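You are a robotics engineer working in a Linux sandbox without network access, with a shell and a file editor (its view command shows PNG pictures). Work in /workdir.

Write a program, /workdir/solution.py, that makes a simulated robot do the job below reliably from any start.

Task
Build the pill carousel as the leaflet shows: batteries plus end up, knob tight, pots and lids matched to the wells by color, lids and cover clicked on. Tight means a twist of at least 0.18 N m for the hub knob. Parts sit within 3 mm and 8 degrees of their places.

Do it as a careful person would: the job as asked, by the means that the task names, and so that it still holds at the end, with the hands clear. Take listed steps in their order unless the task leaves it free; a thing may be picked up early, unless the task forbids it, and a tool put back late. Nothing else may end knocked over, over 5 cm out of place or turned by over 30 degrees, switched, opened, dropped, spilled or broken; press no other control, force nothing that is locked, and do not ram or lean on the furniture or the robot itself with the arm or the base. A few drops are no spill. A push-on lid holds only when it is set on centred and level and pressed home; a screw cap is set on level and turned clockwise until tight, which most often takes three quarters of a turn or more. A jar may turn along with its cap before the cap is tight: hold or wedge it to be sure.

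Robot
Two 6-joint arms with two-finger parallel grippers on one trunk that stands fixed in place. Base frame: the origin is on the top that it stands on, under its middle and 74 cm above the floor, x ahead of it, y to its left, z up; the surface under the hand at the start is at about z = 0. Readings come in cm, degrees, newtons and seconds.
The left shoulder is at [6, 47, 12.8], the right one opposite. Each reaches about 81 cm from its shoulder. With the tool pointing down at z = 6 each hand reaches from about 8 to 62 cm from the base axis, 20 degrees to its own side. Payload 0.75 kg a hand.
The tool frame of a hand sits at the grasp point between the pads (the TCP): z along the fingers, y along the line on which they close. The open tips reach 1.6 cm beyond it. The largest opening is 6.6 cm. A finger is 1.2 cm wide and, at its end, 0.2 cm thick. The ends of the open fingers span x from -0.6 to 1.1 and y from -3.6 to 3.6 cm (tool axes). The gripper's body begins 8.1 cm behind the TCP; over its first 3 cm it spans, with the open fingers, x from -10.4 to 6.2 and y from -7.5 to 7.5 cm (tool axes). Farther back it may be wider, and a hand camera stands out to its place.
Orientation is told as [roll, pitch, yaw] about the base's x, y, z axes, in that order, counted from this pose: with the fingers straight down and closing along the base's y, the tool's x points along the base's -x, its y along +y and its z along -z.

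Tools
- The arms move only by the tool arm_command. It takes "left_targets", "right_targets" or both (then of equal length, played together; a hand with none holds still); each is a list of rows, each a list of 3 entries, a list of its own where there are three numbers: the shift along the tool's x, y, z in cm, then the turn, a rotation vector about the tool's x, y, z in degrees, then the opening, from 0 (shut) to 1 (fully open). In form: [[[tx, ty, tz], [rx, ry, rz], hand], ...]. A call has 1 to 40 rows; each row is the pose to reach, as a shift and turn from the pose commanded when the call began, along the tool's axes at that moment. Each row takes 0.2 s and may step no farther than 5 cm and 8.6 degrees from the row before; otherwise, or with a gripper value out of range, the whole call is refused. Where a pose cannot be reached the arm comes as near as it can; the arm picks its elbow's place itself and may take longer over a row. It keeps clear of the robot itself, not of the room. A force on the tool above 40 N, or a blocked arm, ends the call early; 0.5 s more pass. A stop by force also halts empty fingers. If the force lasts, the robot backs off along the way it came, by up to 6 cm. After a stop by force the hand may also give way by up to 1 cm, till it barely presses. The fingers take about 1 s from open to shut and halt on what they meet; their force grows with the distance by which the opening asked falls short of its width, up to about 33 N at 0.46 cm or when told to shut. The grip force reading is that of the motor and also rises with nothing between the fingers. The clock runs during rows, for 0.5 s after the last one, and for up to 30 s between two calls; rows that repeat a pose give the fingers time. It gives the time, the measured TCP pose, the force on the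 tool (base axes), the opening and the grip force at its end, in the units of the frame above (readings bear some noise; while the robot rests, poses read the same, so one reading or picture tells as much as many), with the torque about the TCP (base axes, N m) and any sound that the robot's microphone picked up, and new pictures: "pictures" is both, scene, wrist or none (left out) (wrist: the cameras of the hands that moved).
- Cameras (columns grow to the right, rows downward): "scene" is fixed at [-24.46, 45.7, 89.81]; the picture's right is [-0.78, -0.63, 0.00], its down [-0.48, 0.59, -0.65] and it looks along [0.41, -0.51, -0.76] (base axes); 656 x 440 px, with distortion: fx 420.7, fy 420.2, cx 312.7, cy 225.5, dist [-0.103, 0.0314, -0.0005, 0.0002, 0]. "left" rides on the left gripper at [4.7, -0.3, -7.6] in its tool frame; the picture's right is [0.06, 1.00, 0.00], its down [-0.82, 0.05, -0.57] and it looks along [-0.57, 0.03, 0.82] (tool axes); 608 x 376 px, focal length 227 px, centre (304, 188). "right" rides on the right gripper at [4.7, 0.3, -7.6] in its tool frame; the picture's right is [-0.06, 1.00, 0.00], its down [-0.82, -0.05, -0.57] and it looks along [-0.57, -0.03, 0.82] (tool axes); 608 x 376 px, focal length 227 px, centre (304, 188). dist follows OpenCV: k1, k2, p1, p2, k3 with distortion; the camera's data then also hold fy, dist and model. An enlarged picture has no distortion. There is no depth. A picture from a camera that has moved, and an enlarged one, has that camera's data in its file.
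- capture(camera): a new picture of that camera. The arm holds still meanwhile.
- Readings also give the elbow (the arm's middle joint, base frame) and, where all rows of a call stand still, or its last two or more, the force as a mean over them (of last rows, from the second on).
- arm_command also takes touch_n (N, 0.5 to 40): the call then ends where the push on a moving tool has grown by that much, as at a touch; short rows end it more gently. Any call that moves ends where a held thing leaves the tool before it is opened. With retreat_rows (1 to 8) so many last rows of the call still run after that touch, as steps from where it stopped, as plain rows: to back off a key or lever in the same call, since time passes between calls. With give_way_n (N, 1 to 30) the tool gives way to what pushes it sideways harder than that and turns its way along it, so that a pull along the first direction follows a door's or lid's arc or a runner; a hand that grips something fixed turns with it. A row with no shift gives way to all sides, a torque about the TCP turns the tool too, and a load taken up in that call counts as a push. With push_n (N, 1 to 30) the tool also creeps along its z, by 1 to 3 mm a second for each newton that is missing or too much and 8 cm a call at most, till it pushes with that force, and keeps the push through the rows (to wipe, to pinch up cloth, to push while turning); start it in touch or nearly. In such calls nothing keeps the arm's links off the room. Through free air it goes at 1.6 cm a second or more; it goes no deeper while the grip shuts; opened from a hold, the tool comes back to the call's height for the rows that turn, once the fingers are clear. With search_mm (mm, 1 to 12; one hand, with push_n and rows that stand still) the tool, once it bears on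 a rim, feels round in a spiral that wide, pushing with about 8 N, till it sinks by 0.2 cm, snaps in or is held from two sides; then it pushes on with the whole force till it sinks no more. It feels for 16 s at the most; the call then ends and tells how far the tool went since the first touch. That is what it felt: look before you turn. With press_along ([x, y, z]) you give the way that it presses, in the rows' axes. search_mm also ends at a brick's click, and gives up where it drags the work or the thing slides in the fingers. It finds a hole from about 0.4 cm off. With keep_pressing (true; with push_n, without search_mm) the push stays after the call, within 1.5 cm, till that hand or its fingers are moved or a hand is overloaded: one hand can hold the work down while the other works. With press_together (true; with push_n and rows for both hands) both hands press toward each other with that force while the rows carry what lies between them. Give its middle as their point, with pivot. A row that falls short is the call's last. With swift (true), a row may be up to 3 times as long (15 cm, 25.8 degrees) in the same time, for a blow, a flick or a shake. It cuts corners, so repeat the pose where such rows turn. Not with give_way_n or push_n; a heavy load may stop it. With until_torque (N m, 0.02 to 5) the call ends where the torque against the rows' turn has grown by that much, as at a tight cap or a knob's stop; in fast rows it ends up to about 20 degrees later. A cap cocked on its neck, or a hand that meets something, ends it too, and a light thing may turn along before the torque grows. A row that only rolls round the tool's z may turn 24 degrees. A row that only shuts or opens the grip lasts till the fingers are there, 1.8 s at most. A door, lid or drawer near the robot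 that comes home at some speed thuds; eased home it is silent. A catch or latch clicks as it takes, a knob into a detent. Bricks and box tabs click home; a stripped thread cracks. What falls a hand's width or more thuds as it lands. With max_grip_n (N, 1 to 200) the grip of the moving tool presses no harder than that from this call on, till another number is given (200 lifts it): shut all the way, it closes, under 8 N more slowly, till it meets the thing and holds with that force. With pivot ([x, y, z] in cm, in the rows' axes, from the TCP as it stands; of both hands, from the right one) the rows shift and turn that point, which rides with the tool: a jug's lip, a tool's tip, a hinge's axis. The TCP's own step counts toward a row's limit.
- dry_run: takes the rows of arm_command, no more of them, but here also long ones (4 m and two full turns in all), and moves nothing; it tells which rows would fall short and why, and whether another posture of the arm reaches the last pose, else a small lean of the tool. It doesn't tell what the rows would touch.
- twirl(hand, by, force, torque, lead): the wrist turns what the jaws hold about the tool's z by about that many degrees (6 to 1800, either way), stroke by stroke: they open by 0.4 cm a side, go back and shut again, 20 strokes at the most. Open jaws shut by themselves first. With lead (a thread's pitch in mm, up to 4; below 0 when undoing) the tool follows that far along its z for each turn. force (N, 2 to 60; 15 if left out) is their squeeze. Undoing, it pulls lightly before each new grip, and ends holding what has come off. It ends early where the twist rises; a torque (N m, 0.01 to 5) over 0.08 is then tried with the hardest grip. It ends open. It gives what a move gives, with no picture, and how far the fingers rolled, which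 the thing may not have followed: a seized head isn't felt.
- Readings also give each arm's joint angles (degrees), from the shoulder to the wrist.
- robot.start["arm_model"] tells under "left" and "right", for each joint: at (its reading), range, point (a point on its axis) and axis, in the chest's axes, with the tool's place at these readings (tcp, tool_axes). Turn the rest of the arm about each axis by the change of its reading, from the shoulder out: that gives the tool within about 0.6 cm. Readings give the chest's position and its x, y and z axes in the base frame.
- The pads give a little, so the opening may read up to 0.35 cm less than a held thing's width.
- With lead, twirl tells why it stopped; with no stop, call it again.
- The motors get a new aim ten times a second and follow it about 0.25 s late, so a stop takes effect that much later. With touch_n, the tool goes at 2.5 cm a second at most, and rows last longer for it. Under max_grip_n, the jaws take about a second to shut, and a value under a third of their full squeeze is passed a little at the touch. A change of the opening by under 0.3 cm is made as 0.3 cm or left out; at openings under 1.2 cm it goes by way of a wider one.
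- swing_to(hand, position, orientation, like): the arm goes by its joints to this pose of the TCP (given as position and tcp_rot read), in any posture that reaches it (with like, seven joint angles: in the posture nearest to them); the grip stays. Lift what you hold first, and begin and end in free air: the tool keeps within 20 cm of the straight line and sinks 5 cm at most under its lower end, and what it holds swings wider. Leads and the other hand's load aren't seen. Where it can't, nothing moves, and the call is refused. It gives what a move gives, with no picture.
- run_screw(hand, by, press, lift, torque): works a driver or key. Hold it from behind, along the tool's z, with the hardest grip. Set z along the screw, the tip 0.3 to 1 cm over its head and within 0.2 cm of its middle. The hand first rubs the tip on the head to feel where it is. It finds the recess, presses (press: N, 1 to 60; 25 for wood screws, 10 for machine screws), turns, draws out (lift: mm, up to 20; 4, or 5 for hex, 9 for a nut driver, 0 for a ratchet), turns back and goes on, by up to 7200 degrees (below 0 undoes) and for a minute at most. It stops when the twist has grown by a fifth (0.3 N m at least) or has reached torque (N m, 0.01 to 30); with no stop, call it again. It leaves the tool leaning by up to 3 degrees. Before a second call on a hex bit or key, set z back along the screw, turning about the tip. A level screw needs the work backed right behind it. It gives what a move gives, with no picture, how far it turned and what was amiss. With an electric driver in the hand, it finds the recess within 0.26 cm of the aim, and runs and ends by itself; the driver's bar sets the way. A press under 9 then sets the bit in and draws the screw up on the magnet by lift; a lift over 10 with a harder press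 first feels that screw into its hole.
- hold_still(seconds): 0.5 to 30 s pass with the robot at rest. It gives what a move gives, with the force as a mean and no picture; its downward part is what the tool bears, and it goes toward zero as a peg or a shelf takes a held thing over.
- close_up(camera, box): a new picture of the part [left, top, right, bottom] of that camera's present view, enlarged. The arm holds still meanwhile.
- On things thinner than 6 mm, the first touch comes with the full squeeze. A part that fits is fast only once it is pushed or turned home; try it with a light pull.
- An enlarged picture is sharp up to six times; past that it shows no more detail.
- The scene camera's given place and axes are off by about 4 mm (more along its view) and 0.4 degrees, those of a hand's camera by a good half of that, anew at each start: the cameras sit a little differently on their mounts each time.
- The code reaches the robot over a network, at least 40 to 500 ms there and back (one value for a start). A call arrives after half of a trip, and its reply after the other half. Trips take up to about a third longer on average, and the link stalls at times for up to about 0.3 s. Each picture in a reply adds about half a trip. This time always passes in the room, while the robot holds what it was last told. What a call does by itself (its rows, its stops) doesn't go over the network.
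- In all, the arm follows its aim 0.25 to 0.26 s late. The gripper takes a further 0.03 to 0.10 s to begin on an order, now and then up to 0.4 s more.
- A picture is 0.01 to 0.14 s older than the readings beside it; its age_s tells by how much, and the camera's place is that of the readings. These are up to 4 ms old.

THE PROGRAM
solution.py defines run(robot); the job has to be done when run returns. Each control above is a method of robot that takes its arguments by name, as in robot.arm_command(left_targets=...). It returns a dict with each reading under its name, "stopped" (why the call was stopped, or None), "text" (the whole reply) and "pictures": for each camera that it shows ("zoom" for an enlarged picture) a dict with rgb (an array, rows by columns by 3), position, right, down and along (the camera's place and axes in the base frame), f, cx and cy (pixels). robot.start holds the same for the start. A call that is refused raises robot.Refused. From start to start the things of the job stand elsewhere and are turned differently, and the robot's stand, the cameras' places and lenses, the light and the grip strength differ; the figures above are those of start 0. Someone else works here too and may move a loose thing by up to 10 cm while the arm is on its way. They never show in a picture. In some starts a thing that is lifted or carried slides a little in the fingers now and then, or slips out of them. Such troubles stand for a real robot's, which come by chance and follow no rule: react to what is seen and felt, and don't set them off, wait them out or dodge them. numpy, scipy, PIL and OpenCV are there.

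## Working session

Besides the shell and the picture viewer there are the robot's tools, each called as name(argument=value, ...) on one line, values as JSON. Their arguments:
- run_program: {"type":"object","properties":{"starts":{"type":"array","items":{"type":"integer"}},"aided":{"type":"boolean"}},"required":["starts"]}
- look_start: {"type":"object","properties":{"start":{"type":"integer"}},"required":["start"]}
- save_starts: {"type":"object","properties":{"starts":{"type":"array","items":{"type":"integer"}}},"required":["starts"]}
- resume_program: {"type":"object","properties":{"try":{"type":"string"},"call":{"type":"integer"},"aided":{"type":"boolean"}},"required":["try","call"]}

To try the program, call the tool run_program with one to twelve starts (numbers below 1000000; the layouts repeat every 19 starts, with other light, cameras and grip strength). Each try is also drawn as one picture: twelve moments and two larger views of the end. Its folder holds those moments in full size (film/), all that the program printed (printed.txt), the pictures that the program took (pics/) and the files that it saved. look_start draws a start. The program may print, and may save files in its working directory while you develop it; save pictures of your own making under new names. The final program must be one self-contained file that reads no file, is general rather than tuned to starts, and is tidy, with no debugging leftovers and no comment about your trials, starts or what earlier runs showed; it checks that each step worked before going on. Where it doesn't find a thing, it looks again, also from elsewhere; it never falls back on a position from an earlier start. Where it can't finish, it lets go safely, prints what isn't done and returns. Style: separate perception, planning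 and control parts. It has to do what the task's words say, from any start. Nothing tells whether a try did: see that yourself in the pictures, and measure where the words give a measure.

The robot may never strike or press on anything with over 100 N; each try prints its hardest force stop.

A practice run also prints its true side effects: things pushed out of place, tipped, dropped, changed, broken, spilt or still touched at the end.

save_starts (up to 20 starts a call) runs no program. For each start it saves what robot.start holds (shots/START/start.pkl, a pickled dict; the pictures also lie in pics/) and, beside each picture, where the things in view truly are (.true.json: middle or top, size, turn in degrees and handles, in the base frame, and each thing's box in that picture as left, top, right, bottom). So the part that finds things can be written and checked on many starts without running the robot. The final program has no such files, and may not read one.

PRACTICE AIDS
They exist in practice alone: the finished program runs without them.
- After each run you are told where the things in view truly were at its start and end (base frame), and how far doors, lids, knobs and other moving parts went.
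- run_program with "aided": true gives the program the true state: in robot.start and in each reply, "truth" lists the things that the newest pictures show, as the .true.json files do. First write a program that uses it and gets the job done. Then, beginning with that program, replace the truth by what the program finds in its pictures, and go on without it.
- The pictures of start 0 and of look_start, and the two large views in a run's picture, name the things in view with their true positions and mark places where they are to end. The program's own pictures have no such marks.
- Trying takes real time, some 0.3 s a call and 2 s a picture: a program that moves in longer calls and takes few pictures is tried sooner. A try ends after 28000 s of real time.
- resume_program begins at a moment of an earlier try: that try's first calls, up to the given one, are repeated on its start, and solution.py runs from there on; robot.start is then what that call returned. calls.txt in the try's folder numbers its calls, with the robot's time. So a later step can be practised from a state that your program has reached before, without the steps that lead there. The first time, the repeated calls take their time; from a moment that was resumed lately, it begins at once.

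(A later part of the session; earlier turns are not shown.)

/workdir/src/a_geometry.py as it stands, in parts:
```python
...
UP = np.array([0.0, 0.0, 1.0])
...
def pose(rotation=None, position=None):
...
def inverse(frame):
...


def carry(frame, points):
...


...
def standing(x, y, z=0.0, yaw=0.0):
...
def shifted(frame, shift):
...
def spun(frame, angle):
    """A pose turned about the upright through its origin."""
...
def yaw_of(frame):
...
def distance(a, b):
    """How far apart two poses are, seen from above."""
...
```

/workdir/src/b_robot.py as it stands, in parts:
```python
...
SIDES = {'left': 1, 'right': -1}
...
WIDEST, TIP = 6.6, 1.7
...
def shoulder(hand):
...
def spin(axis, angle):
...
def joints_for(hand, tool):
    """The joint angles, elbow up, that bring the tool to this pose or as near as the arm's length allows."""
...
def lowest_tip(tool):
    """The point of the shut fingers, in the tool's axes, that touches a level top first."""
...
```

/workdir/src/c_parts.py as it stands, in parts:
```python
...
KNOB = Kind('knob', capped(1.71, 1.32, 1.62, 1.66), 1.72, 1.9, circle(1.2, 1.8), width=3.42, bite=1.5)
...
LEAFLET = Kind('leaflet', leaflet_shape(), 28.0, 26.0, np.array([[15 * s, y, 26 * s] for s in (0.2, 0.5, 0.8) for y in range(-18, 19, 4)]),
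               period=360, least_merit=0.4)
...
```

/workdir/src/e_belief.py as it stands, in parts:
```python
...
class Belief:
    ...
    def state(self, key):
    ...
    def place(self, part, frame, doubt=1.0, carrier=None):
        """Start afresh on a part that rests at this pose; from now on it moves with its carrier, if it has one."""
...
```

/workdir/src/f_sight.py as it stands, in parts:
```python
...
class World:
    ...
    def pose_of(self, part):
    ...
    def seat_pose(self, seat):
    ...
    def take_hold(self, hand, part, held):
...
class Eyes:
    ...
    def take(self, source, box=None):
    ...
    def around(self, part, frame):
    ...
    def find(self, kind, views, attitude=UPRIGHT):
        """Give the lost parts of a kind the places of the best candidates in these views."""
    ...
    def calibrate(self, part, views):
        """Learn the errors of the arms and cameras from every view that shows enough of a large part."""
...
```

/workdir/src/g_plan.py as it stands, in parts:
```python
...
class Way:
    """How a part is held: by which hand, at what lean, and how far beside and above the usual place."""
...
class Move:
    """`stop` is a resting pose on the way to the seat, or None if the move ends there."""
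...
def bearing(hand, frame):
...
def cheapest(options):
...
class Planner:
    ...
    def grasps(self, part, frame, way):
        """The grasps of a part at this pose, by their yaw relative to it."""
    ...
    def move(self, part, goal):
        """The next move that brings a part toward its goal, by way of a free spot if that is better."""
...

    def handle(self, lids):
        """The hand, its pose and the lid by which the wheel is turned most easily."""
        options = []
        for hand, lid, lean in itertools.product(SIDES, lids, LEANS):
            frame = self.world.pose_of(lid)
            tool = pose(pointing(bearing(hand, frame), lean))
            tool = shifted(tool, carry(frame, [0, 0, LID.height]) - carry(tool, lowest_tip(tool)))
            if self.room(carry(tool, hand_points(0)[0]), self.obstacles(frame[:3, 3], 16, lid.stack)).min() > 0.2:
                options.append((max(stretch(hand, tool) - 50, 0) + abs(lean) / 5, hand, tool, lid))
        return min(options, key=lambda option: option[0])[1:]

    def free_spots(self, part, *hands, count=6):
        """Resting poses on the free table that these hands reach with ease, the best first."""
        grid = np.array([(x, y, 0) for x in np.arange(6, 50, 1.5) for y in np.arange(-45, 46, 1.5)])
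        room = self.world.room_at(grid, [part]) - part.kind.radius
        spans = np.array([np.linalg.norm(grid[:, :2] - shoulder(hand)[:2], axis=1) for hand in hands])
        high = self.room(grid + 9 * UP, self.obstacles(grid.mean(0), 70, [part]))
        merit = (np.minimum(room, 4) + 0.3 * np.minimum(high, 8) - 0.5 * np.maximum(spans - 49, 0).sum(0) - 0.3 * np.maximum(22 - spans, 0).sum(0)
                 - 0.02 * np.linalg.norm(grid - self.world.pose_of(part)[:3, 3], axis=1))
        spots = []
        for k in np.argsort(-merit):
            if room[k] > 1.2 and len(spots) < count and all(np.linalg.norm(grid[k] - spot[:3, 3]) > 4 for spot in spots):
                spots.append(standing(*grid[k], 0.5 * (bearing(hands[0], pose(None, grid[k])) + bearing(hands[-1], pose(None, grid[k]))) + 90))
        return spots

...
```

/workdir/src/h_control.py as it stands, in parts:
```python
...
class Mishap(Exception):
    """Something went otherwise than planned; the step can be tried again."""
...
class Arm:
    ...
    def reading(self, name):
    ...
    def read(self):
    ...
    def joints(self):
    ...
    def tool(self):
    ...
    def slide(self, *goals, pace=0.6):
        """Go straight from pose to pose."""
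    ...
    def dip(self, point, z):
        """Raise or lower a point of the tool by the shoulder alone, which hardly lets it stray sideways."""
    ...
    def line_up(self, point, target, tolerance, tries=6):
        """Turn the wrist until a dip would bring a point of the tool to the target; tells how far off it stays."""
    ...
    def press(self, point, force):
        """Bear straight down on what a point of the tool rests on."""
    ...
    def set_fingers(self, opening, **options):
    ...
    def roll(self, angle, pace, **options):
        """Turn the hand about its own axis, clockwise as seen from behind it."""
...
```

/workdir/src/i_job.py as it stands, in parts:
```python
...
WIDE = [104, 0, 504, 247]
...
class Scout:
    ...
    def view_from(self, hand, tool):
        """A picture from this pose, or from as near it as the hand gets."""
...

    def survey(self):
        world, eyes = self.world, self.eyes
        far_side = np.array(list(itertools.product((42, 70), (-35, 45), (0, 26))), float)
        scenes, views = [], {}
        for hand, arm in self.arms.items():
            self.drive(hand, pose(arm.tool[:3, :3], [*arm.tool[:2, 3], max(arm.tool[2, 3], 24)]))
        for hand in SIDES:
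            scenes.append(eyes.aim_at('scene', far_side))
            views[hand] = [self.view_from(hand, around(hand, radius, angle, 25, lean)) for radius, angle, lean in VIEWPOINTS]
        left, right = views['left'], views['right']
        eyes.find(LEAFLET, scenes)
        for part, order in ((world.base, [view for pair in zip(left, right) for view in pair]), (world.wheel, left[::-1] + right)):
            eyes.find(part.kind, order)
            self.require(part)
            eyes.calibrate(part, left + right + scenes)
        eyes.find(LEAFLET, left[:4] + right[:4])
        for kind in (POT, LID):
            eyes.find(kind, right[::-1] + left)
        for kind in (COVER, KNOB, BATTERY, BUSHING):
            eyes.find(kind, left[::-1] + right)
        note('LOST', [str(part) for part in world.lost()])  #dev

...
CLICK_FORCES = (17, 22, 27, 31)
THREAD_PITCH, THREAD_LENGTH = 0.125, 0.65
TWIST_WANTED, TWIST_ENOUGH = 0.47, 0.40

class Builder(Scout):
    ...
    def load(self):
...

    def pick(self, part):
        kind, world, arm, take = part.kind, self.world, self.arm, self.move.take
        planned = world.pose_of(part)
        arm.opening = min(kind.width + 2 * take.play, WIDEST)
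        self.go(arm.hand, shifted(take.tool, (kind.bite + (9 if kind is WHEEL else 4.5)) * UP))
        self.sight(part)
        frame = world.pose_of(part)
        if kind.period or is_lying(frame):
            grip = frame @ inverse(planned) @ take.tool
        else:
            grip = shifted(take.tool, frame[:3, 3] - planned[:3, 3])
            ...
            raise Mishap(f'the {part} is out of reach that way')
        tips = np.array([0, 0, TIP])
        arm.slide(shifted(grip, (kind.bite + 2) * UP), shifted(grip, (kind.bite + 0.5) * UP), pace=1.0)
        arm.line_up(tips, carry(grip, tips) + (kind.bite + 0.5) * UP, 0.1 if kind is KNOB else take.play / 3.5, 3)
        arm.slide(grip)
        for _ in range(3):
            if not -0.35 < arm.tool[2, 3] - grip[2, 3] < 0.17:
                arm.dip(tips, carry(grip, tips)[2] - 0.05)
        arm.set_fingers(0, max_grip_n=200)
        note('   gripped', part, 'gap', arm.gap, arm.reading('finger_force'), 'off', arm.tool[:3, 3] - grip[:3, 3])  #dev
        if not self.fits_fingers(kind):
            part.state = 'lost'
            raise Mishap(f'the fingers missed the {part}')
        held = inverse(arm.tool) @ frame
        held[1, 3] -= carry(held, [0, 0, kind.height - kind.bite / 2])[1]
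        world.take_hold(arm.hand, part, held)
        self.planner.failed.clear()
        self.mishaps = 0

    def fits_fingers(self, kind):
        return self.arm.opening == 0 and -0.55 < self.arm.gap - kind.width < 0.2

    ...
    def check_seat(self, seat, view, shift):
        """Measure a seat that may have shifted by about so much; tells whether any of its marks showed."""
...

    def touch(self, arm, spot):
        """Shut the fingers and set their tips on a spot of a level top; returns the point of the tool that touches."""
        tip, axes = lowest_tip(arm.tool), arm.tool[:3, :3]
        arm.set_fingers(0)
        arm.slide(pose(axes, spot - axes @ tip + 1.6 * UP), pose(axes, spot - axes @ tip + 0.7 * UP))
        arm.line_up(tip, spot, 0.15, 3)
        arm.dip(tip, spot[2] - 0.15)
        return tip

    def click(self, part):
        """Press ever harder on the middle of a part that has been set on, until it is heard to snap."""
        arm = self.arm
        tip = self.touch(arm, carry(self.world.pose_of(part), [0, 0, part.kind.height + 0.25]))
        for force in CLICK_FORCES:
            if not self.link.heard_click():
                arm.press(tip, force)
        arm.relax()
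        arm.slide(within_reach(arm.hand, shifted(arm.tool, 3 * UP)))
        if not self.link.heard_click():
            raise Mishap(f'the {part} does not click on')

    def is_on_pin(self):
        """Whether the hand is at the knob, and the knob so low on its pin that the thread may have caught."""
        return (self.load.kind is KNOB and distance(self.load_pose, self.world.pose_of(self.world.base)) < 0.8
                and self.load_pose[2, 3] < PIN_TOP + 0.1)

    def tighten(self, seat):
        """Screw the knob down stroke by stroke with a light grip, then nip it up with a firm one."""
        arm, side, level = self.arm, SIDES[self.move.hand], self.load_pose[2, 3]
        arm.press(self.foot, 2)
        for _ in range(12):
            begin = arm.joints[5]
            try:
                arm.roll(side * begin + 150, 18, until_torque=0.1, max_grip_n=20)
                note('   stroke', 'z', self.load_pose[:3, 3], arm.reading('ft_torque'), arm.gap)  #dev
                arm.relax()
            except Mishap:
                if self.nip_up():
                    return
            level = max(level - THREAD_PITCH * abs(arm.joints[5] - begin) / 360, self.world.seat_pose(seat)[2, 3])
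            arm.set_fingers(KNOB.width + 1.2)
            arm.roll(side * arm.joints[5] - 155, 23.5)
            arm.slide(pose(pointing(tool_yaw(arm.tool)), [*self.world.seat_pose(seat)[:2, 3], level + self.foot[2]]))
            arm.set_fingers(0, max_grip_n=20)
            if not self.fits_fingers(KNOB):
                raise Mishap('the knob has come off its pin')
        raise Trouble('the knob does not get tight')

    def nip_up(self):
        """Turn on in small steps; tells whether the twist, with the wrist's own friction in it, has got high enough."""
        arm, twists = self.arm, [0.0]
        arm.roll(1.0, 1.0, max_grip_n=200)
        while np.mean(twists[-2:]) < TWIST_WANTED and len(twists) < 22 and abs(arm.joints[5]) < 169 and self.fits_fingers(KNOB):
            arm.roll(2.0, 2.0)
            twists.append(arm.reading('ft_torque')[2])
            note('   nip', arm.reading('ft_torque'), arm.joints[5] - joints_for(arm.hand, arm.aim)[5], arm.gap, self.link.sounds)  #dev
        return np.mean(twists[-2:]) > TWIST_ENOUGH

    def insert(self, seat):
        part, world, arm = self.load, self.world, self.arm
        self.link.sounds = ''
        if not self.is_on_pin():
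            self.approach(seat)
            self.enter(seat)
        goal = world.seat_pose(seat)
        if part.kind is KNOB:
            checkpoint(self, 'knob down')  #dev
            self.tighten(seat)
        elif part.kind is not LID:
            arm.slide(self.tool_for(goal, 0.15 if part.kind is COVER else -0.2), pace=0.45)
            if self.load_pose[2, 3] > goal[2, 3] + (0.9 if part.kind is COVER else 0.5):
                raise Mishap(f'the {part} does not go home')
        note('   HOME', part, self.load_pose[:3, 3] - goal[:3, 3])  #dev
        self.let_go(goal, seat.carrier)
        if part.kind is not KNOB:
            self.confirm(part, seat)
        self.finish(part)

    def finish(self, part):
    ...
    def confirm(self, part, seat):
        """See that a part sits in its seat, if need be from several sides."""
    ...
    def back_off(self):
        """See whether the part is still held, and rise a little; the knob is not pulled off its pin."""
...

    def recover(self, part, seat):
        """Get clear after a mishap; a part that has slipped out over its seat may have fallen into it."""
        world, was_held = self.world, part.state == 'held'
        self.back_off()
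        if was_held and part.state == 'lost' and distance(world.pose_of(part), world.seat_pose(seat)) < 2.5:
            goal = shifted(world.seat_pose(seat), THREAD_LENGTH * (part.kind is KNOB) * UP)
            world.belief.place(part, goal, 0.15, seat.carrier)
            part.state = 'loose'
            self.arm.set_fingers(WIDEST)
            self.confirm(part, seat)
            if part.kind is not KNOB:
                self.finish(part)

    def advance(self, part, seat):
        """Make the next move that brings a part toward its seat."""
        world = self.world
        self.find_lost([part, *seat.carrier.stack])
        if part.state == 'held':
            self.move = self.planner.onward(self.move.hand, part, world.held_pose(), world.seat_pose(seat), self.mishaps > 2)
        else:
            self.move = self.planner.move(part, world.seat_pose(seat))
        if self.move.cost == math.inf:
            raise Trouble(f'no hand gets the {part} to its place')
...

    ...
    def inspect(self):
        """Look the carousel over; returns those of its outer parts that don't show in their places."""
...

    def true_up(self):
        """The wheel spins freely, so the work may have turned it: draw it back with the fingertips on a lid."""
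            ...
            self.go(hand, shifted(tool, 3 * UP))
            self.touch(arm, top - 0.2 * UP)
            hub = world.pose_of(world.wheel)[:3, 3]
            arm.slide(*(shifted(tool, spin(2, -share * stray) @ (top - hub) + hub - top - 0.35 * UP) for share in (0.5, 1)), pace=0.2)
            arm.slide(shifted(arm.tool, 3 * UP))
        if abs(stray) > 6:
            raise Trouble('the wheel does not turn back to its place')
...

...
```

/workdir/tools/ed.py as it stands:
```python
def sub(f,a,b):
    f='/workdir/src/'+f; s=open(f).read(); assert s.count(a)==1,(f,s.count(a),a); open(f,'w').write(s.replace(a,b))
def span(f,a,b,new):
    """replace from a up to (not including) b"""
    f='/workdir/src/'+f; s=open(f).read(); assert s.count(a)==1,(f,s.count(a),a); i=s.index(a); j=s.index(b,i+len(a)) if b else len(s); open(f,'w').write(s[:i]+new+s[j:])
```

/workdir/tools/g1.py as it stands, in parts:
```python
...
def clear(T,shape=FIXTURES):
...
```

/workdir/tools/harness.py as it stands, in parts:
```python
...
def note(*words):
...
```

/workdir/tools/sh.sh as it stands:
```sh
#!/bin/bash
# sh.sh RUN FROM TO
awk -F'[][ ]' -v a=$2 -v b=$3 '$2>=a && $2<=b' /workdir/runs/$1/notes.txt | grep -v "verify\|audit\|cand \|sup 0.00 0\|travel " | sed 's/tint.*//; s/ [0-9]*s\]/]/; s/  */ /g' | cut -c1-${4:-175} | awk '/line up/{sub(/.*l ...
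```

View /workdir/view/a.png

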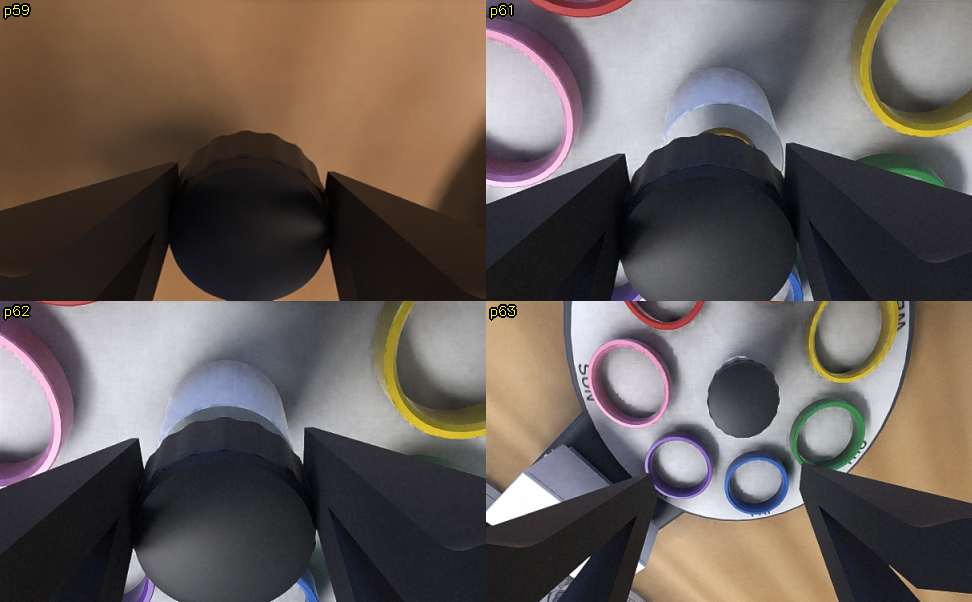

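```bash
cd /workdir && grep -h "observe wheel\|MOVE\|FITTED wheel" runs/029_start21/notes.txt | awk '/FITTED wheel/{f=1} f' | sed 's/tint.*//; s/cost.*//; s/.*now/ /; s/ p[0-9]* [0-9]*s//' | tr '\n' ' ' | sed 's/  */ /g' | cut -c1-3000; echo; tools/sh.sh 029_start21 768 792 170;  tools/sh.sh 029_start21 222 232 170
```

```text
[237] FITTED wheel [-0.04 0.01 0. ] 3.00 [237] MOVE knob left [253] MOVE knob left [-0.04 0.01 2.96] [-0.04 0.01 3.06] [314] MOVE green pot right [331] MOVE green pot right [343] MOVE green pot left [-0.04 0.01 2.82] [-0.03 0.01 2.78] [-0.03 -0. 3.01] [361] MOVE yellow pot right [-0.03 -0. 3.21] [-0.03 -0.01 3.24] [-0.03 -0. 3.81] [382] MOVE orange pot right [-0.03 -0. 4.13] [-0.03 -0. 4.18] [-0.03 0.01 4.58] [400] MOVE red pot right [416] MOVE red pot right [-0.03 0. 4.43] [-0.04 0. 4.5 ] [-0.03 0. 4.55] [433] MOVE pink pot right [-0.03 0. 4.3 ] [-0.03 0. 4.45] [-0.03 0. 4.63] [451] MOVE purple pot right [-0.02 0. 4.34] [-0.03 -0. 4.69] [-0.03 -0.01 3.61] [469] MOVE blue pot right [485] MOVE blue pot right [497] MOVE blue pot left [-0.03 -0.01 3.96] [-0.03 -0.01 4.14] [-0.02 -0.01 3.85] [515] MOVE green lid right [532] MOVE green lid right [544] MOVE green lid left [-0.02 -0.01 3.91] [-0.02 -0.02 3.77] [-0.02 -0.02 3.8 ] [569] MOVE yellow lid right [-0.02 -0.02 4.22] [-0.02 -0.02 4.08] [-0.03 -0.02 3.98] [595] MOVE orange lid right [-0.03 -0.02 4.05] [-0.03 -0.02 4.08] [-0.02 -0.02 4. ] [621] MOVE red lid right [637] MOVE red lid right [-0.03 -0.02 3.92] [-0.02 -0.02 3.92] [-0.02 -0.02 3.86] [661] MOVE pink lid right [-0.02 -0.02 3.82] [-0.02 -0.02 3.75] [-0.02 -0.02 3.61] [688] MOVE purple lid right [-0.02 -0.02 3.27] [-0.02 -0.03 3.6 ] [-0.02 -0.03 3.46] [712] MOVE blue lid right [728] MOVE blue lid right [741] MOVE blue lid left [-0.02 -0.03 3.71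] [-0.02 -0.03 3.8 ] [-0.02 -0.03 3.72] [ 0.04 -0.07 4.62] [ 0.04 -0.08 4.52] [ 0.04 -0.08 4.46] [ 0.05 -0.08 4.41] 

[771 p137] observe base left sup 0.71 173 miss [-0.02 0.12 0.18] [ 0.02 -0.65 -0.6 ] sur 1.49 now [ 23.27 6.4 -14.59] 
[771 p137] observe cover left sup 0.88 64 miss [-0.21 -0.13 0.21] [ 0.19 0.51 -0.44] sur 1.21 now [13.72 -0.04 -0.32] 
[771 p137] observe wheel left sup 0.68 437 miss [ 0.05 -0.03 -0.01] [-0.08 0.2 0.37] sur 0.47 now [ 0.04 -0.07 4.62] 
[771 p137] observe knob left sup 0.61 51 miss [ 0.12 -0.14 -0.07] [ 0.01 -0.02 0. ] sur 0.89 now [ 0.06 -0.08 -92.84] 
[771 p137] observe red lid left sup 0.56 89 miss [-0.11 0.2 0.35] [-1. -0.13 0. ] sur 1.28 now [ 0.05 0. -60.2 ] 
[771 p137] observe orange lid left sup 0.52 94 miss [0.03 0.07 0.48] [-1.29 0.13 -0. ] sur 1.63 now [ -0.03 0.06 -120.36] 
[771 p137] observe yellow lid left sup 0.61 115 miss [ 0.02 -0.11 0.47] [ 0.13 0.61 -0.01] sur 3.28 now [ 0. 0.01 14.34] 
[771 p137] observe green lid left sup 0.65 114 miss [-0.04 0.09 0.42] [0.18 0.25 0. ] sur 1.87 now [ 0.08 -0.05 -30.04] 
[771 p137] observe blue lid left sup 0.66 108 miss [-0.12 0.04 0.43] [ 0.1 -0.46 0.04] sur 1.30 now [ -0.03 -0.08 -15.17] 
[771 p137] observe purple lid left sup 0.54 97 miss [-0.07 -0.06 0.36] [-0.81 -1.02 0. ] sur 2.32 now [ 0.03 0.07 105.31] 
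[771 p137] observe pink lid left sup 0.65 88 miss [-0.18 0.23 0.41] [-0.81 -0.47 -0. ] sur 1.39 now [ 0.06 0.04 44.83] 
[771 p137] INSPECT [] [ 0.03 -0.1 4.77]
[774 p137] slide off [-0.04 0.13 -0.05] F [-1.3, 0.8, -2.2]
      LU  0 [-0.07 0.23] 1 [ 0.01 -0.01]
[776 p137] dip moved [ 0.04 0.05 -0.28 -0.17 0.2 0.1 ]
[777 p137] slide off [0.06 0.01 0.09] F [0.4, -3.2, 1.6]
[778 p137] slide off [-0.02 -0.06 0.13] F [1.1, -5.2, 1.4]
[781 p138] observe base left sup 0.74 180 miss [-0.06 0.03 0.17] [-0.01 -0.58 0.57] sur 1.54 now [ 23.25 6.41 -14.71] 
[781 p138] observe cover left sup 0.88 64 miss [-0.16 -0.07 0.17] [ 0.1 0.54 -0.43] sur 0.93 now [13.72 -0.07 -0.32] 
[781 p138] observe wheel left sup 0.68 479 miss [ 0.03 0.02 -0.01] [-0.27 0.26 -0.21] sur 0.70 now [ 0.04 -0.08 4.52] 
[781 p138] observe knob left sup 0.61 50 miss [ 0.04 -0.06 -0.08] [ 0.08 -0.17 0. ] sur 0.44 now [ 0.08 -0.09 -92.84] 
[781 p138] observe red lid left sup 0.58 90 miss [-0.07 0.18 0.32] [-1.1 -0.22 0.01] sur 1.00 now [ 0.05 0.02 -60.2 ] 
[781 p138] observe orange lid left sup 0.52 91 miss [-0. 0.05 0.4 ] [-1.22 0.04 -0.01] sur 1.46 now [ -0.03 0.06 -120.36] 
[781 p138] observe yellow lid left sup 0.61 116 miss [ 0.02 -0.03 0.43] [-0.02 0.49 -0.02] sur 2.36 now [-0. -0.02 14.34] 
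[781 p138] observe green lid left sup 0.65 113 miss [-0.03 0.05 0.4 ] [ 0.25 -0.02 -0. ] sur 1.48 now [ 0.08 -0.04 -30.04] 
[781 p138] observe blue lid left sup 0.64 108 miss [-0.13 0.04 0.43] [-0.1 -0.55 0.02] sur 1.32 now [ -0.02 -0.08 -15.17] 
[781 p138] observe purple lid left sup 0.55 97 miss [-0.1 0.01 0.38] [-0.58 -1.19 0. ] sur 1.83 now [ 0.05 0.05 105.31] 
[781 p138] observe pink lid left sup 0.57 88 miss [-0.16 0.21 0.4 ] [-0.83 -0.36 -0. ] sur 1.18 now [ 0.05 0.04 44.83] 
[781 p138] INSPECT [] [ 0.03 -0.09 4.63]
[785 p138] slide off [-0.03 0.02 -0.04] F [0.4, -5.0, -0.6]
      LU  0 [-0.06 0.1 ]
[786 p138] dip moved [ 0.05 -0.08 -0.02 -0.06 0.17 0.07]
[787 p138] slide off [-0.02 0.03 0.24] F [-0.6, 1.3, -1.2]
[788 p138] slide off [ 0.04 -0.1 0.16] F [0.9, -5.3, 0.8]
[791 p139] observe base left sup 0.72 182 miss [-0.02 0.01 0.15] [ 0. -0.54 0.45] sur 1.39 now [ 23.25 6.4 -14.73] 
[791 p139] observe cover left sup 0.89 62 miss [-0.16 -0.02 0.16] [ 0.2 0.56 -0.36] sur 0.76 now [13.71 -0.1 -0.33] 
[791 p139] observe wheel left sup 0.68 475 miss [ 0.02 0.02 -0.03] [-0.27 0.16 -0.15] sur 0.67 now [ 0.04 -0.08 4.46] 
[791 p139] observe knob left sup 0.63 51 miss [ 0.03 -0.05 -0.1 ] [ 0.02 -0.01 0. ] sur 0.30 now [ 0.08 -0.09 -92.84] 
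[791 p139] observe red lid left sup 0.54 90 miss [-0.06 0.19 0.33] [-1.2 -0.19 -0. ] sur 1.00 now [ 0.05 0.03 -60.19] 
[791 p139] observe orange lid left sup 0.50 94 miss [-0. 0.1 0.46] [-1.3 0.12 -0.01] sur 1.42 now [ -0.02 0.06 -120.36] 
[791 p139] observe yellow lid left sup 0.62 115 miss [ 0.01 -0.02 0.37] [ 0.1 0.44 -0.01] sur 2.02 now [-0. -0.04 14.34] 
[791 p139] observe green lid left sup 0.62 114 miss [-0.02 0.04 0.38] [ 0.29 -0.43 0.01] sur 1.31 now [ 0.08 -0.03 -30.04] 
[791 p139] observe blue lid left sup 0.64 109 miss [-0.11 0.03 0.4 ] [-0.12 -0.59 0.02] sur 1.22 now [ -0.01 -0.07 -15.17] 
[791 p139] observe purple lid left sup 0.51 97 miss [-0.11 0.04 0.38] [-0.91 -1.24 0.02] sur 1.47 now [ 0.05 0.04 105.32] 
[791 p139] observe pink lid left sup 0.59 88 miss [-0.15 0.22 0.41] [-0.89 -0.57 -0. ] sur 1.23 now [ 0.05 0.03 44.83] 
[791 p139] INSPECT [] [ 0.04 -0.09 4.55]
[222 p51] slide off [ 0.04 -0. -0.07] F [0.6, -0.6, -1.7]
[223 p51] gripped wheel gap 3.15 28.70 off [-0.01 0.03 -0.07]
[225 p52] in hand wheel sup 0.63 881 firm pos [ 0.19 -0.03 4.01] moved [ 0.02 -0.02 0.58] [-0.23 0.24 -2. ] 
[225 p52] MISHAP the wheel has slid in the fingers 
[227 p52] slide off [ 0.08 -0.12 -0.05] F [2.7, -7.7, -0.3]
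[227 p52] MOVE wheel left cost 0.34 lean 0.23 twist False 50.36 play 0.00 0.90 stop None
[229 p53] in hand wheel sup 0.63 881 firm pos [ 0.19 -0.03 4.02] moved [ 0. -0. 0.01] [-0. 0.06 0.01] 
[230 p53] slide off [-0.04 0.03 -0.13] F [3.4, -8.4, -1.6]
[231 p54] in hand wheel sup 0.64 882 firm pos [ 0.19 -0.03 4.01] moved [-0. -0. 0.] [-0.01 0.01 0.01] 
      LU  0 [-0.04 0.02]
[232 p54] dip moved [-0.01 -0.21 0.08 -0.13 -0.15 -0.04]
[232 p54] ENTRY wheel 0.55 -0.43 [23.07 6.17 5.57] F [0.3, -2.1, -2.0] stretch 47.47 
```

```bash
cd /workdir/tools && cat > /tmp/e.py <<'E'
from ed import *
f='i_job.py'
sub(f,"""        eyes.find(LEAFLET, left[:4] + right[:4])
""","""        eyes.find(LEAFLET, left[:4] + right[:4])
        for hand in reversed(SIDES):
            note('MOUNT before', hand, world.belief.state(hand)[12:], np.sqrt(np.diag(world.belief.spread))[world.belief.slots[hand]][12:])  #dev
            eyes.calibrate(world.base, self.rolled_views(hand, world.base))
            note('MOUNT after', hand, world.belief.state(hand)[12:], np.sqrt(np.diag(world.belief.spread))[world.belief.slots[hand]][12:])  #dev
""")
sub(f,"""    def survey(self):
""","""    def rolled_views(self, hand, part):
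        \"\"\"Pictures of a part with the hand rolled either way; they tell how far the camera is from the hand's axis.\"\"\"
        frame = self.world.pose_of(part)
        above = around(hand, min(distance(frame, pose(None, shoulder(hand))), 46), SIDES[hand] * bearing(hand, frame), 16)
        return [self.view_from(hand, spun(above, twist)) for twist in (90, 0, -90)]

    def survey(self):
""")
sub(f,"THREAD_PITCH, THREAD_LENGTH = 0.125, 0.65\n","THREAD_PITCH = 0.125\n")
sub(f,"self.world.pose_of(self.world.base)) < 0.8\n","self.world.pose_of(self.world.base)) < 1.5\n")
sub(f,"""            arm.roll(side * arm.joints[5] - 155, 23.5)
""","""            arm.roll(side * arm.joints[5] - 155, 23.5)
            self.check_seat(seat, self.eyes.take(arm.hand, WIDE), 0.3)
""")
span(f,"    def nip_up(self):","    def insert(self, seat):",'''    def nip_up(self):
        """Turn on in small steps; tells whether the twist, with the wrist's own friction in it, has got high enough."""
        arm, last, best = self.arm, 0.0, 0.0
        arm.roll(1.0, 1.0, max_grip_n=200)
        for _ in range(20):
            if best < TWIST_WANTED and abs(arm.joints[5]) < 169 and self.fits_fingers(KNOB):
                arm.roll(2.0, 2.0)
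                twist = arm.reading('ft_torque')[2]
                last, best = twist, max(best, (twist + last) / 2)
                note('   nip', arm.reading('ft_torque'), arm.joints[5] - joints_for(arm.hand, arm.aim)[5], arm.gap, self.link.sounds)  #dev
        return best > TWIST_ENOUGH

''')
span(f,"    def recover(self, part, seat):","    def advance(self, part, seat):",'''    def recover(self, part, seat):
        """Get clear after a mishap; a part that has left the fingers over its seat may be in it, or have dragged it."""
        world, was_held = self.world, part.state == 'held'
        self.back_off()
        if was_held and part.state != 'held' and distance(world.pose_of(part), world.seat_pose(seat)) < 2.5:
            world.belief.place(part, shifted(world.seat_pose(seat), 0.3 * (part.kind is KNOB) * UP), 0.15, seat.carrier)
            part.state = 'loose'
            self.arm.set_fingers(WIDEST)
            self.check_seat(seat, self.eyes.take(self.move.hand, WIDE), 1.0)
            if part.kind is not KNOB:
                self.confirm(part, seat)
                self.finish(part)

''')
sub(f,"""            self.touch(arm, top - 0.2 * UP)
            hub = world.pose_of(world.wheel)[:3, 3]
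            arm.slide(*(shifted(tool, spin(2, -share * stray) @ (top - hub) + hub - top - 0.35 * UP) for share in (0.5, 1)), pace=0.2)
""","""            arm.press(self.touch(arm, top), 5)
            spoke = top - world.pose_of(world.wheel)[:3, 3]
            arm.slide(*(shifted(arm.tool, spin(2, -share * stray) @ spoke - spoke - 0.3 * UP) for share in (0.5, 1)), pace=0.2)
""")
E
PYTHONPATH=. python /tmp/e.py; cd ..; ls runs/029_start21/ck_* | sort -t_ -k3 -n | tail -2; python tools/build.py dev 029_start21:$(grep "all in" runs/029_start21/notes.txt | awk '{print $5}'); grep "all in" runs/029_start21/notes.txt; head -3 runs/029_start21/calls.txt
```

```text
runs/029_start21/ck_712.pkl
runs/029_start21/ck_767.pkl
2261 lines
[767 p136 1465s] CHECKPOINT 767 all in
1 2.0 s arm_command
2 3.0 s swing_to
3 4.6 s arm_command
```

resume_program(try="029_start21", call=767)

```text
start 21: the program ran to its end; ended at 1688 s after 45 calls; force stops 0; side effects: none; picture: runs/030_start21/film.png
truly, at the start (base frame, cm): carousel base middle [25.9, 3.9, 3.5], turned -16.0 degrees; battery middle [37.3, 50.1, 2.5], turned -100.0 degrees; battery middle [8.7, 27.2, 2.5], turned 142.0 degrees; pill pot middle [12.7, -17.8, 1.7], turned 50.0 degrees; pill pot middle [12.4, -34.3, 1.7], turned 123.0 degrees; pill pot middle [31.2, -29.3, 1.7], turned -61.0 degrees; pill pot middle [23.6, -35.9, 1.7], turned 128.0 degrees; pill pot middle [31.2, -22.7, 1.7], turned -95.0 degrees; pill pot middle [21.8, -24.8, 1.7], turned -170.0 degrees; pill pot middle [30.5, -15.6, 1.7], turned 26.0 degrees; brass bushing middle [57.1, 39.8, 1.9], turned -12.0 degrees; day wheel middle [40.9, 33.2, 1.8], turned -74.0 degrees; pill pot lid middle [36.9, -41.3, 0.6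], turned 180.0 degrees; pill pot lid middle [45.9, -19.0, 0.6], turned -108.0 degrees; pill pot lid middle [38.5, -15.0, 0.6], turned -96.0 degrees; pill pot lid middle [41.3, -30.5, 0.6], turned 156.0 degrees
truly, at the end (base frame, cm): carousel base middle [25.8, 4.1, 3.5], turned -16.0 degrees; pill pot middle [22.0, 0.1, 4.5], turned 86.0 degrees; pill pot middle [17.5, 3.5, 4.5], turned -67.0 degrees; pill pot middle [17.4, 9.0, 4.5], turned -57.0 degrees; pill pot middle [21.6, 12.6, 4.5], turned -149.0 degrees; pill pot middle [27.1, 11.5, 4.5], turned 15.0 degrees; pill pot middle [29.7, 6.5, 4.5], turned 165.0 degrees; pill pot middle [27.4, 1.4, 4.5], turned -14.0 degrees; brass bushing middle [23.2, 6.4, 4.3], turned -57.0 degrees; day wheel middle [23.2, 6.3, 4.2], turned -11.0 degrees; pill pot lid middle [22.0, 0.1, 5.9], turned 161.0 degrees; pill pot lid middle [17.5, 3.5, 5.9], turned -59.0 degrees; pill pot lid middle [17.4, 9.0, 5.9], turned -76.0 degrees; pill pot lid middle [21.6, 12.6, 5.9], turned -155.0 degrees; pill pot lid middle [27.1, 11.5, 5.9], turned 69.0 degrees; pill pot lid middle [29.7, 6.5, 5.9], turned -75.0 degrees
The carousel is built.
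```

```bash
cd /workdir && tools/sh.sh 030_start21 0 50 170 | grep -v "observe"; cat > /tmp/s.py <<'E'
import pickle
log=pickle.load(open('/workdir/runs/030_start21/log.pkl','rb'))
for i,(n,a,r) in enumerate(log[:25]):
    if 'left_position' in r: print(i,n,list(a),r['left_position'],r['left_contact_force'],r['right_position'],r['right_contact_force'])
E
python /tmp/s.py
```

```text
[0 p0] CHECKPOINT 767 all in
[4 p1] INSPECT [] [ 0.03 -0.09 4.79]
[7 p1] slide off [-0. 0.12 -0.11] F [-1.0, 0.0, -2.2]
      LU  0 [-0.03 0.2 ] 1 [ 0.08 -0.03]
[9 p1] dip moved [ 0.03 -0.08 0.01 0.03 0.01 0.02]
[10 p1] press 5 z [17.69 3.44 6.2 ] F [-0.1, -1.7, 9.1] 
[11 p1] slide off [ 0.15 -0.14 0.33] F [1.8, -4.3, 1.1]
[12 p1] slide off [-0.02 -0.03 0.19] F [1.1, -6.0, 1.2]
[15 p2] INSPECT [] [ 0.02 -0.08 4.49]
[19 p2] slide off [-0.01 -0.07 -0. ] F [1.1, -3.4, -0.7]
      LU  0 [-0.03 0.02]
[20 p2] dip moved [ 0.03 0.03 -0.05 -0.06 0.25 0.04]
[21 p2] press 5 z [17.6 3.48 6.19] F [1.3, -4.7, 10.6] 
[22 p2] slide off [ 0.16 -0.22 0.34] F [0.2, 2.6, 0.0]
[23 p2] slide off [ 0.02 -0.06 0.31] F [-1.3, 1.3, 0.5]
[26 p3] INSPECT [] [ 0.02 -0.08 4.38]
[29 p3] slide off [ 0.03 -0.05 -0.01] F [0.1, -2.7, -0.9]
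      LU  0 [0. 0.04]
[30 p3] dip moved [ 0.02 0.05 -0.11 -0.05 0.29 0.03]
[31 p3] press 5 z [17.65 3.53 6.18] F [-0.3, 2.2, 6.2] 
[32 p3] slide off [ 0.17 -0.24 0.33] F [1.9, -3.7, 2.1]
[33 p3] slide off [ 0.05 -0.16 0.19] F [2.0, -4.9, -0.1]
[37 p4] INSPECT [] [ 0.04 -0.07 4.3 ]
[40 p4] slide off [ 0.02 -0.02 -0.1 ] F [-0.6, 0.7, -1.5]
      LU  0 [-0. 0.05]
[41 p4] dip moved [ 0.03 0.23 -0.23 -0.17 0.26 0.07]
[42 p4] press 5 z [17.73 3.47 6.19] F [-0.4, 0.6, 9.0] 
[43 p4] slide off [ 0.13 -0.26 0.32] F [0.6, -2.1, 0.9]
[44 p4] slide off [ 0.08 -0.17 0.12] F [2.7, -7.9, 2.0]
[45 p4] END cpu 7.28
0 start [] [27.35, 10.83, 11.4] [1.1, -3.7, 0.9] [31.79, -41.42, 20.56] [0.1, 0.7, 0.2]
1 arm_command ['left_targets'] [21.66, 9.73, 22.57] [2.2, -4.0, 2.2] [31.79, -41.42, 20.56] [0.3, 0.4, -0.3]
2 swing_to ['hand', 'position', 'like', 'orientation'] [21.64, 9.8, 22.58] [0.8, 0.0, -0.8] [31.79, -41.42, 20.56] [0.9, 0.7, -0.9]
3 arm_command ['left_targets'] [21.67, 9.81, 22.6] [-0.5, 1.9, -3.0] [31.79, -41.42, 20.56] [0.1, 0.2, -0.6]
5 arm_command ['left_targets'] [17.64, 2.72, 11.32] [1.0, -0.9, -1.5] [31.79, -41.42, 20.56] [-0.5, -0.7, -0.3]
6 arm_command ['left_targets'] [17.64, 2.71, 11.34] [-0.1, 0.1, -2.3] [31.79, -41.42, 20.56] [-0.3, 0.5, 0.2]
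7 arm_command ['left_targets'] [17.61, 2.72, 9.13] [-1.0, 0.0, -2.2] [31.78, -41.42, 20.56] [0.1, -0.5, -0.4]
8 arm_command ['left_targets'] [17.7, 2.5, 9.15] [-0.1, 1.3, -1.9] [31.78, -41.42, 20.56] [0.6, -0.7, 0.3]
9 arm_command ['left_targets'] [17.65, 2.56, 8.44] [0.6, -1.3, -2.1] [31.78, -41.42, 20.56] [-0.3, -0.3, -0.1]
10 arm_command ['left_targets'] [17.6, 2.7, 8.23] [-0.1, -1.7, 9.1] [31.78, -41.42, 20.56] [-1.2, -1.0, 0.0]
11 arm_command ['left_targets'] [17.52, 3.04, 8.26] [1.8, -4.3, 1.1] [31.78, -41.42, 20.56] [-0.3, 0.5, 0.2]
12 arm_command ['left_targets'] [17.51, 3.05, 11.46] [1.1, -6.0, 1.2] [31.78, -41.42, 20.56] [0.2, -0.2, 0.4]
13 arm_command ['left_targets'] [21.54, 9.78, 22.43] [0.4, -0.6, 0.0] [31.78, -41.42, 20.57] [0.6, -0.2, -0.1]
14 arm_command ['left_targets'] [21.56, 9.78, 22.44] [-0.8, 2.2, -1.9] [31.78, -41.42, 20.57] [0.3, -1.0, -0.7]
16 arm_command ['left_targets'] [17.54, 2.71, 11.47] [-0.8, -2.8, -0.1] [31.78, -41.42, 20.57] [0.3, 0.6, 0.0]
17 swing_to ['hand', 'position', 'like', 'orientation'] [17.56, 2.66, 11.48] [0.6, -3.5, -1.8] [31.78, -41.42, 20.57] [-0.4, -0.6, 0.1]
18 arm_command ['left_targets'] [17.62, 2.72, 11.52] [0.2, 4.3, -3.4] [31.78, -41.42, 20.57] [0.2, -0.5, -0.5]
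19 arm_command ['left_targets'] [17.57, 2.58, 9.25] [1.1, -3.4, -0.7] [31.78, -41.42, 20.57] [0.7, -0.8, 0.3]
20 arm_command ['left_targets'] [17.53, 2.71, 8.39] [0.5, -1.0, -1.2] [31.78, -41.42, 20.57] [-0.5, -0.6, -0.6]
21 arm_command ['left_targets'] [17.52, 2.71, 8.23] [1.3, -4.7, 10.6] [31.78, -41.42, 20.57] [0.5, -0.2, -0.2]
22 arm_command ['left_targets'] [17.47, 2.94, 8.27] [0.2, 2.6, 0.0] [31.78, -41.42, 20.57] [0.1, -0.3, 0.0]
23 arm_command ['left_targets'] [17.5, 2.92, 11.59] [-1.3, 1.3, 0.5] [31.78, -41.42, 20.57] [-0.2, -0.2, 0.7]
24 arm_command ['left_targets'] [21.54, 9.73, 22.36] [1.2, 0.1, 0.1] [31.78, -41.42, 20.57] [0.4, 0.0, 0.2]
```

```bash
cd /workdir && for d in runs/02[4-9]_*; do n=$(grep -c INSPECT $d/notes.txt 2>/dev/null); if [ "${n:-0}" -gt 1 ]; then echo $d $(grep INSPECT $d/notes.txt | sed 's/.*INSPECT//'); fi; done; for d in runs/02[7-9]_*; do echo -n "$(grep 'FITTED wheel' $d/notes.txt | tail -1 | awk '{print $NF}')/$(grep INSPECT $d/notes.txt | head -1 | awk '{print $NF}') "; done
```

```text
runs/025_start66 [] [ 0.03 -0.1 -3.46] [] [ 0.04 -0.1 -3.29] [] [ 0.07 -0.07 -3.13] [] [ 0.07 -0.01 -1.37]
runs/027_start82 [] [ 0.14 -0.06 -4.24] [] [ 0.18 -0.05 -3.34] [] [ 0.18 -0.04 -2.85]
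runs/029_start21 [] [ 0.03 -0.1 4.77] [] [ 0.03 -0.09 4.63] [] [ 0.04 -0.09 4.55] [] [ 0.04 -0.09 4.49]
-0.23/] -0.27/-1.05] 0.20/-4.24] -0.12/0.15] 0.14/0.26] -0.01/1.69] 0.10/-1.15] -0.81/0.21] -0.08/0.79] 0.05/-1.54] 0.02/-1.05] -0.12/-0.08] -0.06/] 0.23/0.19] -0.00/-1.83] 0.17/0.04] 0.22/-1.07] 0.01/] 0.06/-2.06] 0.08/-2.65] 0.06/1.51] -0.38/-0.53] 0.13/0.13] -0.12/-2.45] -0.21/-0.58] 3.00/4.77] / -0.21/ -0.06/-2.53] 0.25/-0.12] 
```

```bash
cd /workdir/tools && cat > /tmp/e.py <<'E'
from ed import *
f='i_job.py'
sub(f,"""    def pick(self, part):
        kind, world, arm, take = part.kind, self.world, self.arm, self.move.take
""","""    def close_on(self, part, force):
        \"\"\"Shut the fingers on a part as planned, at the place where it shows now.\"\"\"
        kind, world, arm, take = part.kind, self.world, self.arm, self.move.take
""")
span(f,"""        arm.set_fingers(0, max_grip_n=200)
        note('   gripped'""","    def fits_fingers","""        arm.set_fingers(0, max_grip_n=force)
        note('   gripped', part, 'gap', arm.gap, arm.reading('finger_force'), 'off', arm.tool[:3, 3] - grip[:3, 3])  #dev

    def pick(self, part):
        kind = part.kind
        self.close_on(part, FIRM_GRIP)
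        if not self.fits_fingers(kind):
            part.state = 'lost'
            raise Mishap(f'the fingers missed the {part}')
        held = inverse(self.arm.tool) @ self.world.pose_of(part)
        held[1, 3] -= carry(held, [0, 0, kind.height - kind.bite / 2])[1]
        self.world.take_hold(self.move.hand, part, held)
        self.planner.failed.clear()
        self.mishaps = 0

""")
s=open('/workdir/src/'+f).read().replace('max_grip_n=200','max_grip_n=FIRM_GRIP').replace('max_grip_n=20','max_grip_n=LIGHT_GRIP'); open('/workdir/src/'+f,'w').write(s)
sub(f,"THREAD_PITCH = 0.125\n","LIGHT_GRIP, FIRM_GRIP = 20, 200\nTHREAD_PITCH = 0.125\n")
span(f,"    def touch(self, arm, spot):","        for force in CLICK_FORCES:",'''    def click(self, part):
        """Press ever harder with the shut fingers on the middle of a part that has been set on, until it is heard to snap."""
        arm, spot = self.arm, carry(self.world.pose_of(part), [0, 0, part.kind.height + 0.25])
        tip, axes = lowest_tip(arm.tool), arm.tool[:3, :3]
        arm.set_fingers(0)
        arm.slide(pose(axes, spot - axes @ tip + 1.6 * UP), pose(axes, spot - axes @ tip + 0.7 * UP))
        arm.line_up(tip, spot, 0.15, 3)
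        arm.dip(tip, spot[2] - 0.15)
''')
span(f,"    def true_up(self):","        if abs(stray) > 6:",'''    def turn_wheel(self, angle):
        """Lead the wheel round by one of its lids; the pot's play in the well takes up a degree."""
        self.move, lid = self.planner.handle(self.world.lids.values())
        hub = self.world.pose_of(self.world.wheel)
        with contextlib.suppress(Mishap):
            self.close_on(lid, LIGHT_GRIP)
            self.arm.slide(hub @ standing(0, 0, 0, angle + math.copysign(1, angle)) @ inverse(hub) @ self.arm.tool, pace=0.2)
        self.back_off()

    def true_up(self):
        """The wheel spins freely, so the work may have turned it."""
        world = self.world
        for tries_left in (3, 2, 1, 0):
            unseen = self.inspect()
            stray = yaw_of(inverse(world.pose_of(world.base)) @ world.pose_of(world.wheel))
            if abs(stray) < 3 or not tries_left:
                break
            self.turn_wheel(-stray)
''')
span('g_plan.py',"    def handle(self, lids):","    def free_spots",'''    def handle(self, lids):
        """The easiest move that takes hold of one of these lids, and that lid."""
        options = []
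        for way, lid in itertools.product((Way(hand, lean) for hand in SIDES for lean in (0, 20)), lids):
            take = cheapest(self.grasps(lid, self.world.pose_of(lid), way))
            options.append((Move(way.hand, take, take, None, take.cost + way.cost), lid))
        return min(options, key=lambda option: option[0].cost)

''')
E
PYTHONPATH=. python /tmp/e.py; cd ..;  python tools/build.py dev 029_start21:767; grep -n "GRIP" src/i_job.py
```

```text
2262 lines
133:LIGHT_GRIP, FIRM_GRIP = 20, 200
217:        self.close_on(part, FIRM_GRIP)
365:                arm.roll(side * begin + 150, 18, until_torque=0.1, max_grip_n=LIGHT_GRIP)
376:            arm.set_fingers(0, max_grip_n=LIGHT_GRIP)
384:        arm.roll(1.0, 1.0, max_grip_n=FIRM_GRIP)
444:            arm.set_fingers(0, max_grip_n=FIRM_GRIP)
520:            self.close_on(lid, LIGHT_GRIP)
```

resume_program(try="029_start21", call=767)

```text
start 21: the program ran to its end; ended at 1626 s after 18 calls; force stops 0; side effects: none; picture: runs/031_start21/film.png
truly, at the start (base frame, cm): carousel base middle [25.9, 3.9, 3.5], turned -16.0 degrees; battery middle [37.3, 50.1, 2.5], turned -100.0 degrees; battery middle [8.7, 27.2, 2.5], turned 142.0 degrees; pill pot middle [12.7, -17.8, 1.7], turned 50.0 degrees; pill pot middle [12.4, -34.3, 1.7], turned 123.0 degrees; pill pot middle [31.2, -29.3, 1.7], turned -61.0 degrees; pill pot middle [23.6, -35.9, 1.7], turned 128.0 degrees; pill pot middle [31.2, -22.7, 1.7], turned -95.0 degrees; pill pot middle [21.8, -24.8, 1.7], turned -170.0 degrees; pill pot middle [30.5, -15.6, 1.7], turned 26.0 degrees; brass bushing middle [57.1, 39.8, 1.9], turned -12.0 degrees; day wheel middle [40.9, 33.2, 1.8], turned -74.0 degrees; pill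 pot lid middle [36.9, -41.3, 0.6], turned 180.0 degrees; pill pot lid middle [45.9, -19.0, 0.6], turned -108.0 degrees; pill pot lid middle [38.5, -15.0, 0.6], turned -96.0 degrees; pill pot lid middle [41.3, -30.5, 0.6], turned 156.0 degrees
truly, at the end (base frame, cm): carousel base middle [25.8, 4.1, 3.5], turned -16.0 degrees; pill pot middle [21.7, 0.3, 4.5], turned 84.0 degrees; pill pot middle [17.3, 3.9, 4.5], turned -73.0 degrees; pill pot middle [17.4, 9.4, 4.5], turned -60.0 degrees; pill pot middle [21.9, 12.8, 4.5], turned -152.0 degrees; pill pot middle [27.2, 11.4, 4.5], turned 12.0 degrees; pill pot middle [29.6, 6.3, 4.5], turned 163.0 degrees; pill pot middle [27.1, 1.3, 4.5], turned -17.0 degrees; day wheel middle [23.2, 6.5, 4.2], turned -14.0 degrees; pill pot lid middle [21.7, 0.3, 5.9], turned 158.0 degrees; pill pot lid middle [17.3, 3.9, 5.9], turned -64.0 degrees; pill pot lid middle [17.4, 9.4, 5.9], turned -79.0 degrees; pill pot lid middle [21.9, 12.8, 5.9], turned -157.0 degrees; pill pot lid middle [27.2, 11.4, 5.9], turned 66.0 degrees; pill pot lid middle [29.6, 6.3, 5.9], turned -78.0 degrees; pill pot lid middle [27.1, 1.3, 5.9], turned -5.0 degrees
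The carousel is built.
```

```bash
cd /workdir && tools/sh.sh 031_start21 0 50 170 | grep -v "observe"
```

```text
[0 p0] CHECKPOINT 767 all in
[4 p1] INSPECT [] [ 0.02 -0.1 4.75]
[8 p2] slide off [-0.07 0.03 -0.08] F [0.6, -4.1, -0.8]
      LU  0 [-0.06 0.02]
[9 p2] slide off [-0.07 0.06 -0.07] F [1.1, -3.2, -1.6]
[10 p2] gripped orange lid gap 4.28 17.60 off [-0.06 0.06 -0.05]
[11 p2] slide off [ 0.12 -0.02 0.14] F [0.2, 0.2, -0.4]
[13 p2] slide off [ 0.01 -0.01 0.16] F [0.9, -2.8, 0.1]
[16 p3] INSPECT [] [-0.05 0.01 1.76]
[18 p3] END cpu 7.24
```

```bash
cd /workdir && cp -r src bak/src_10 && python tools/build.py dev
```

```text
2260 lines
```

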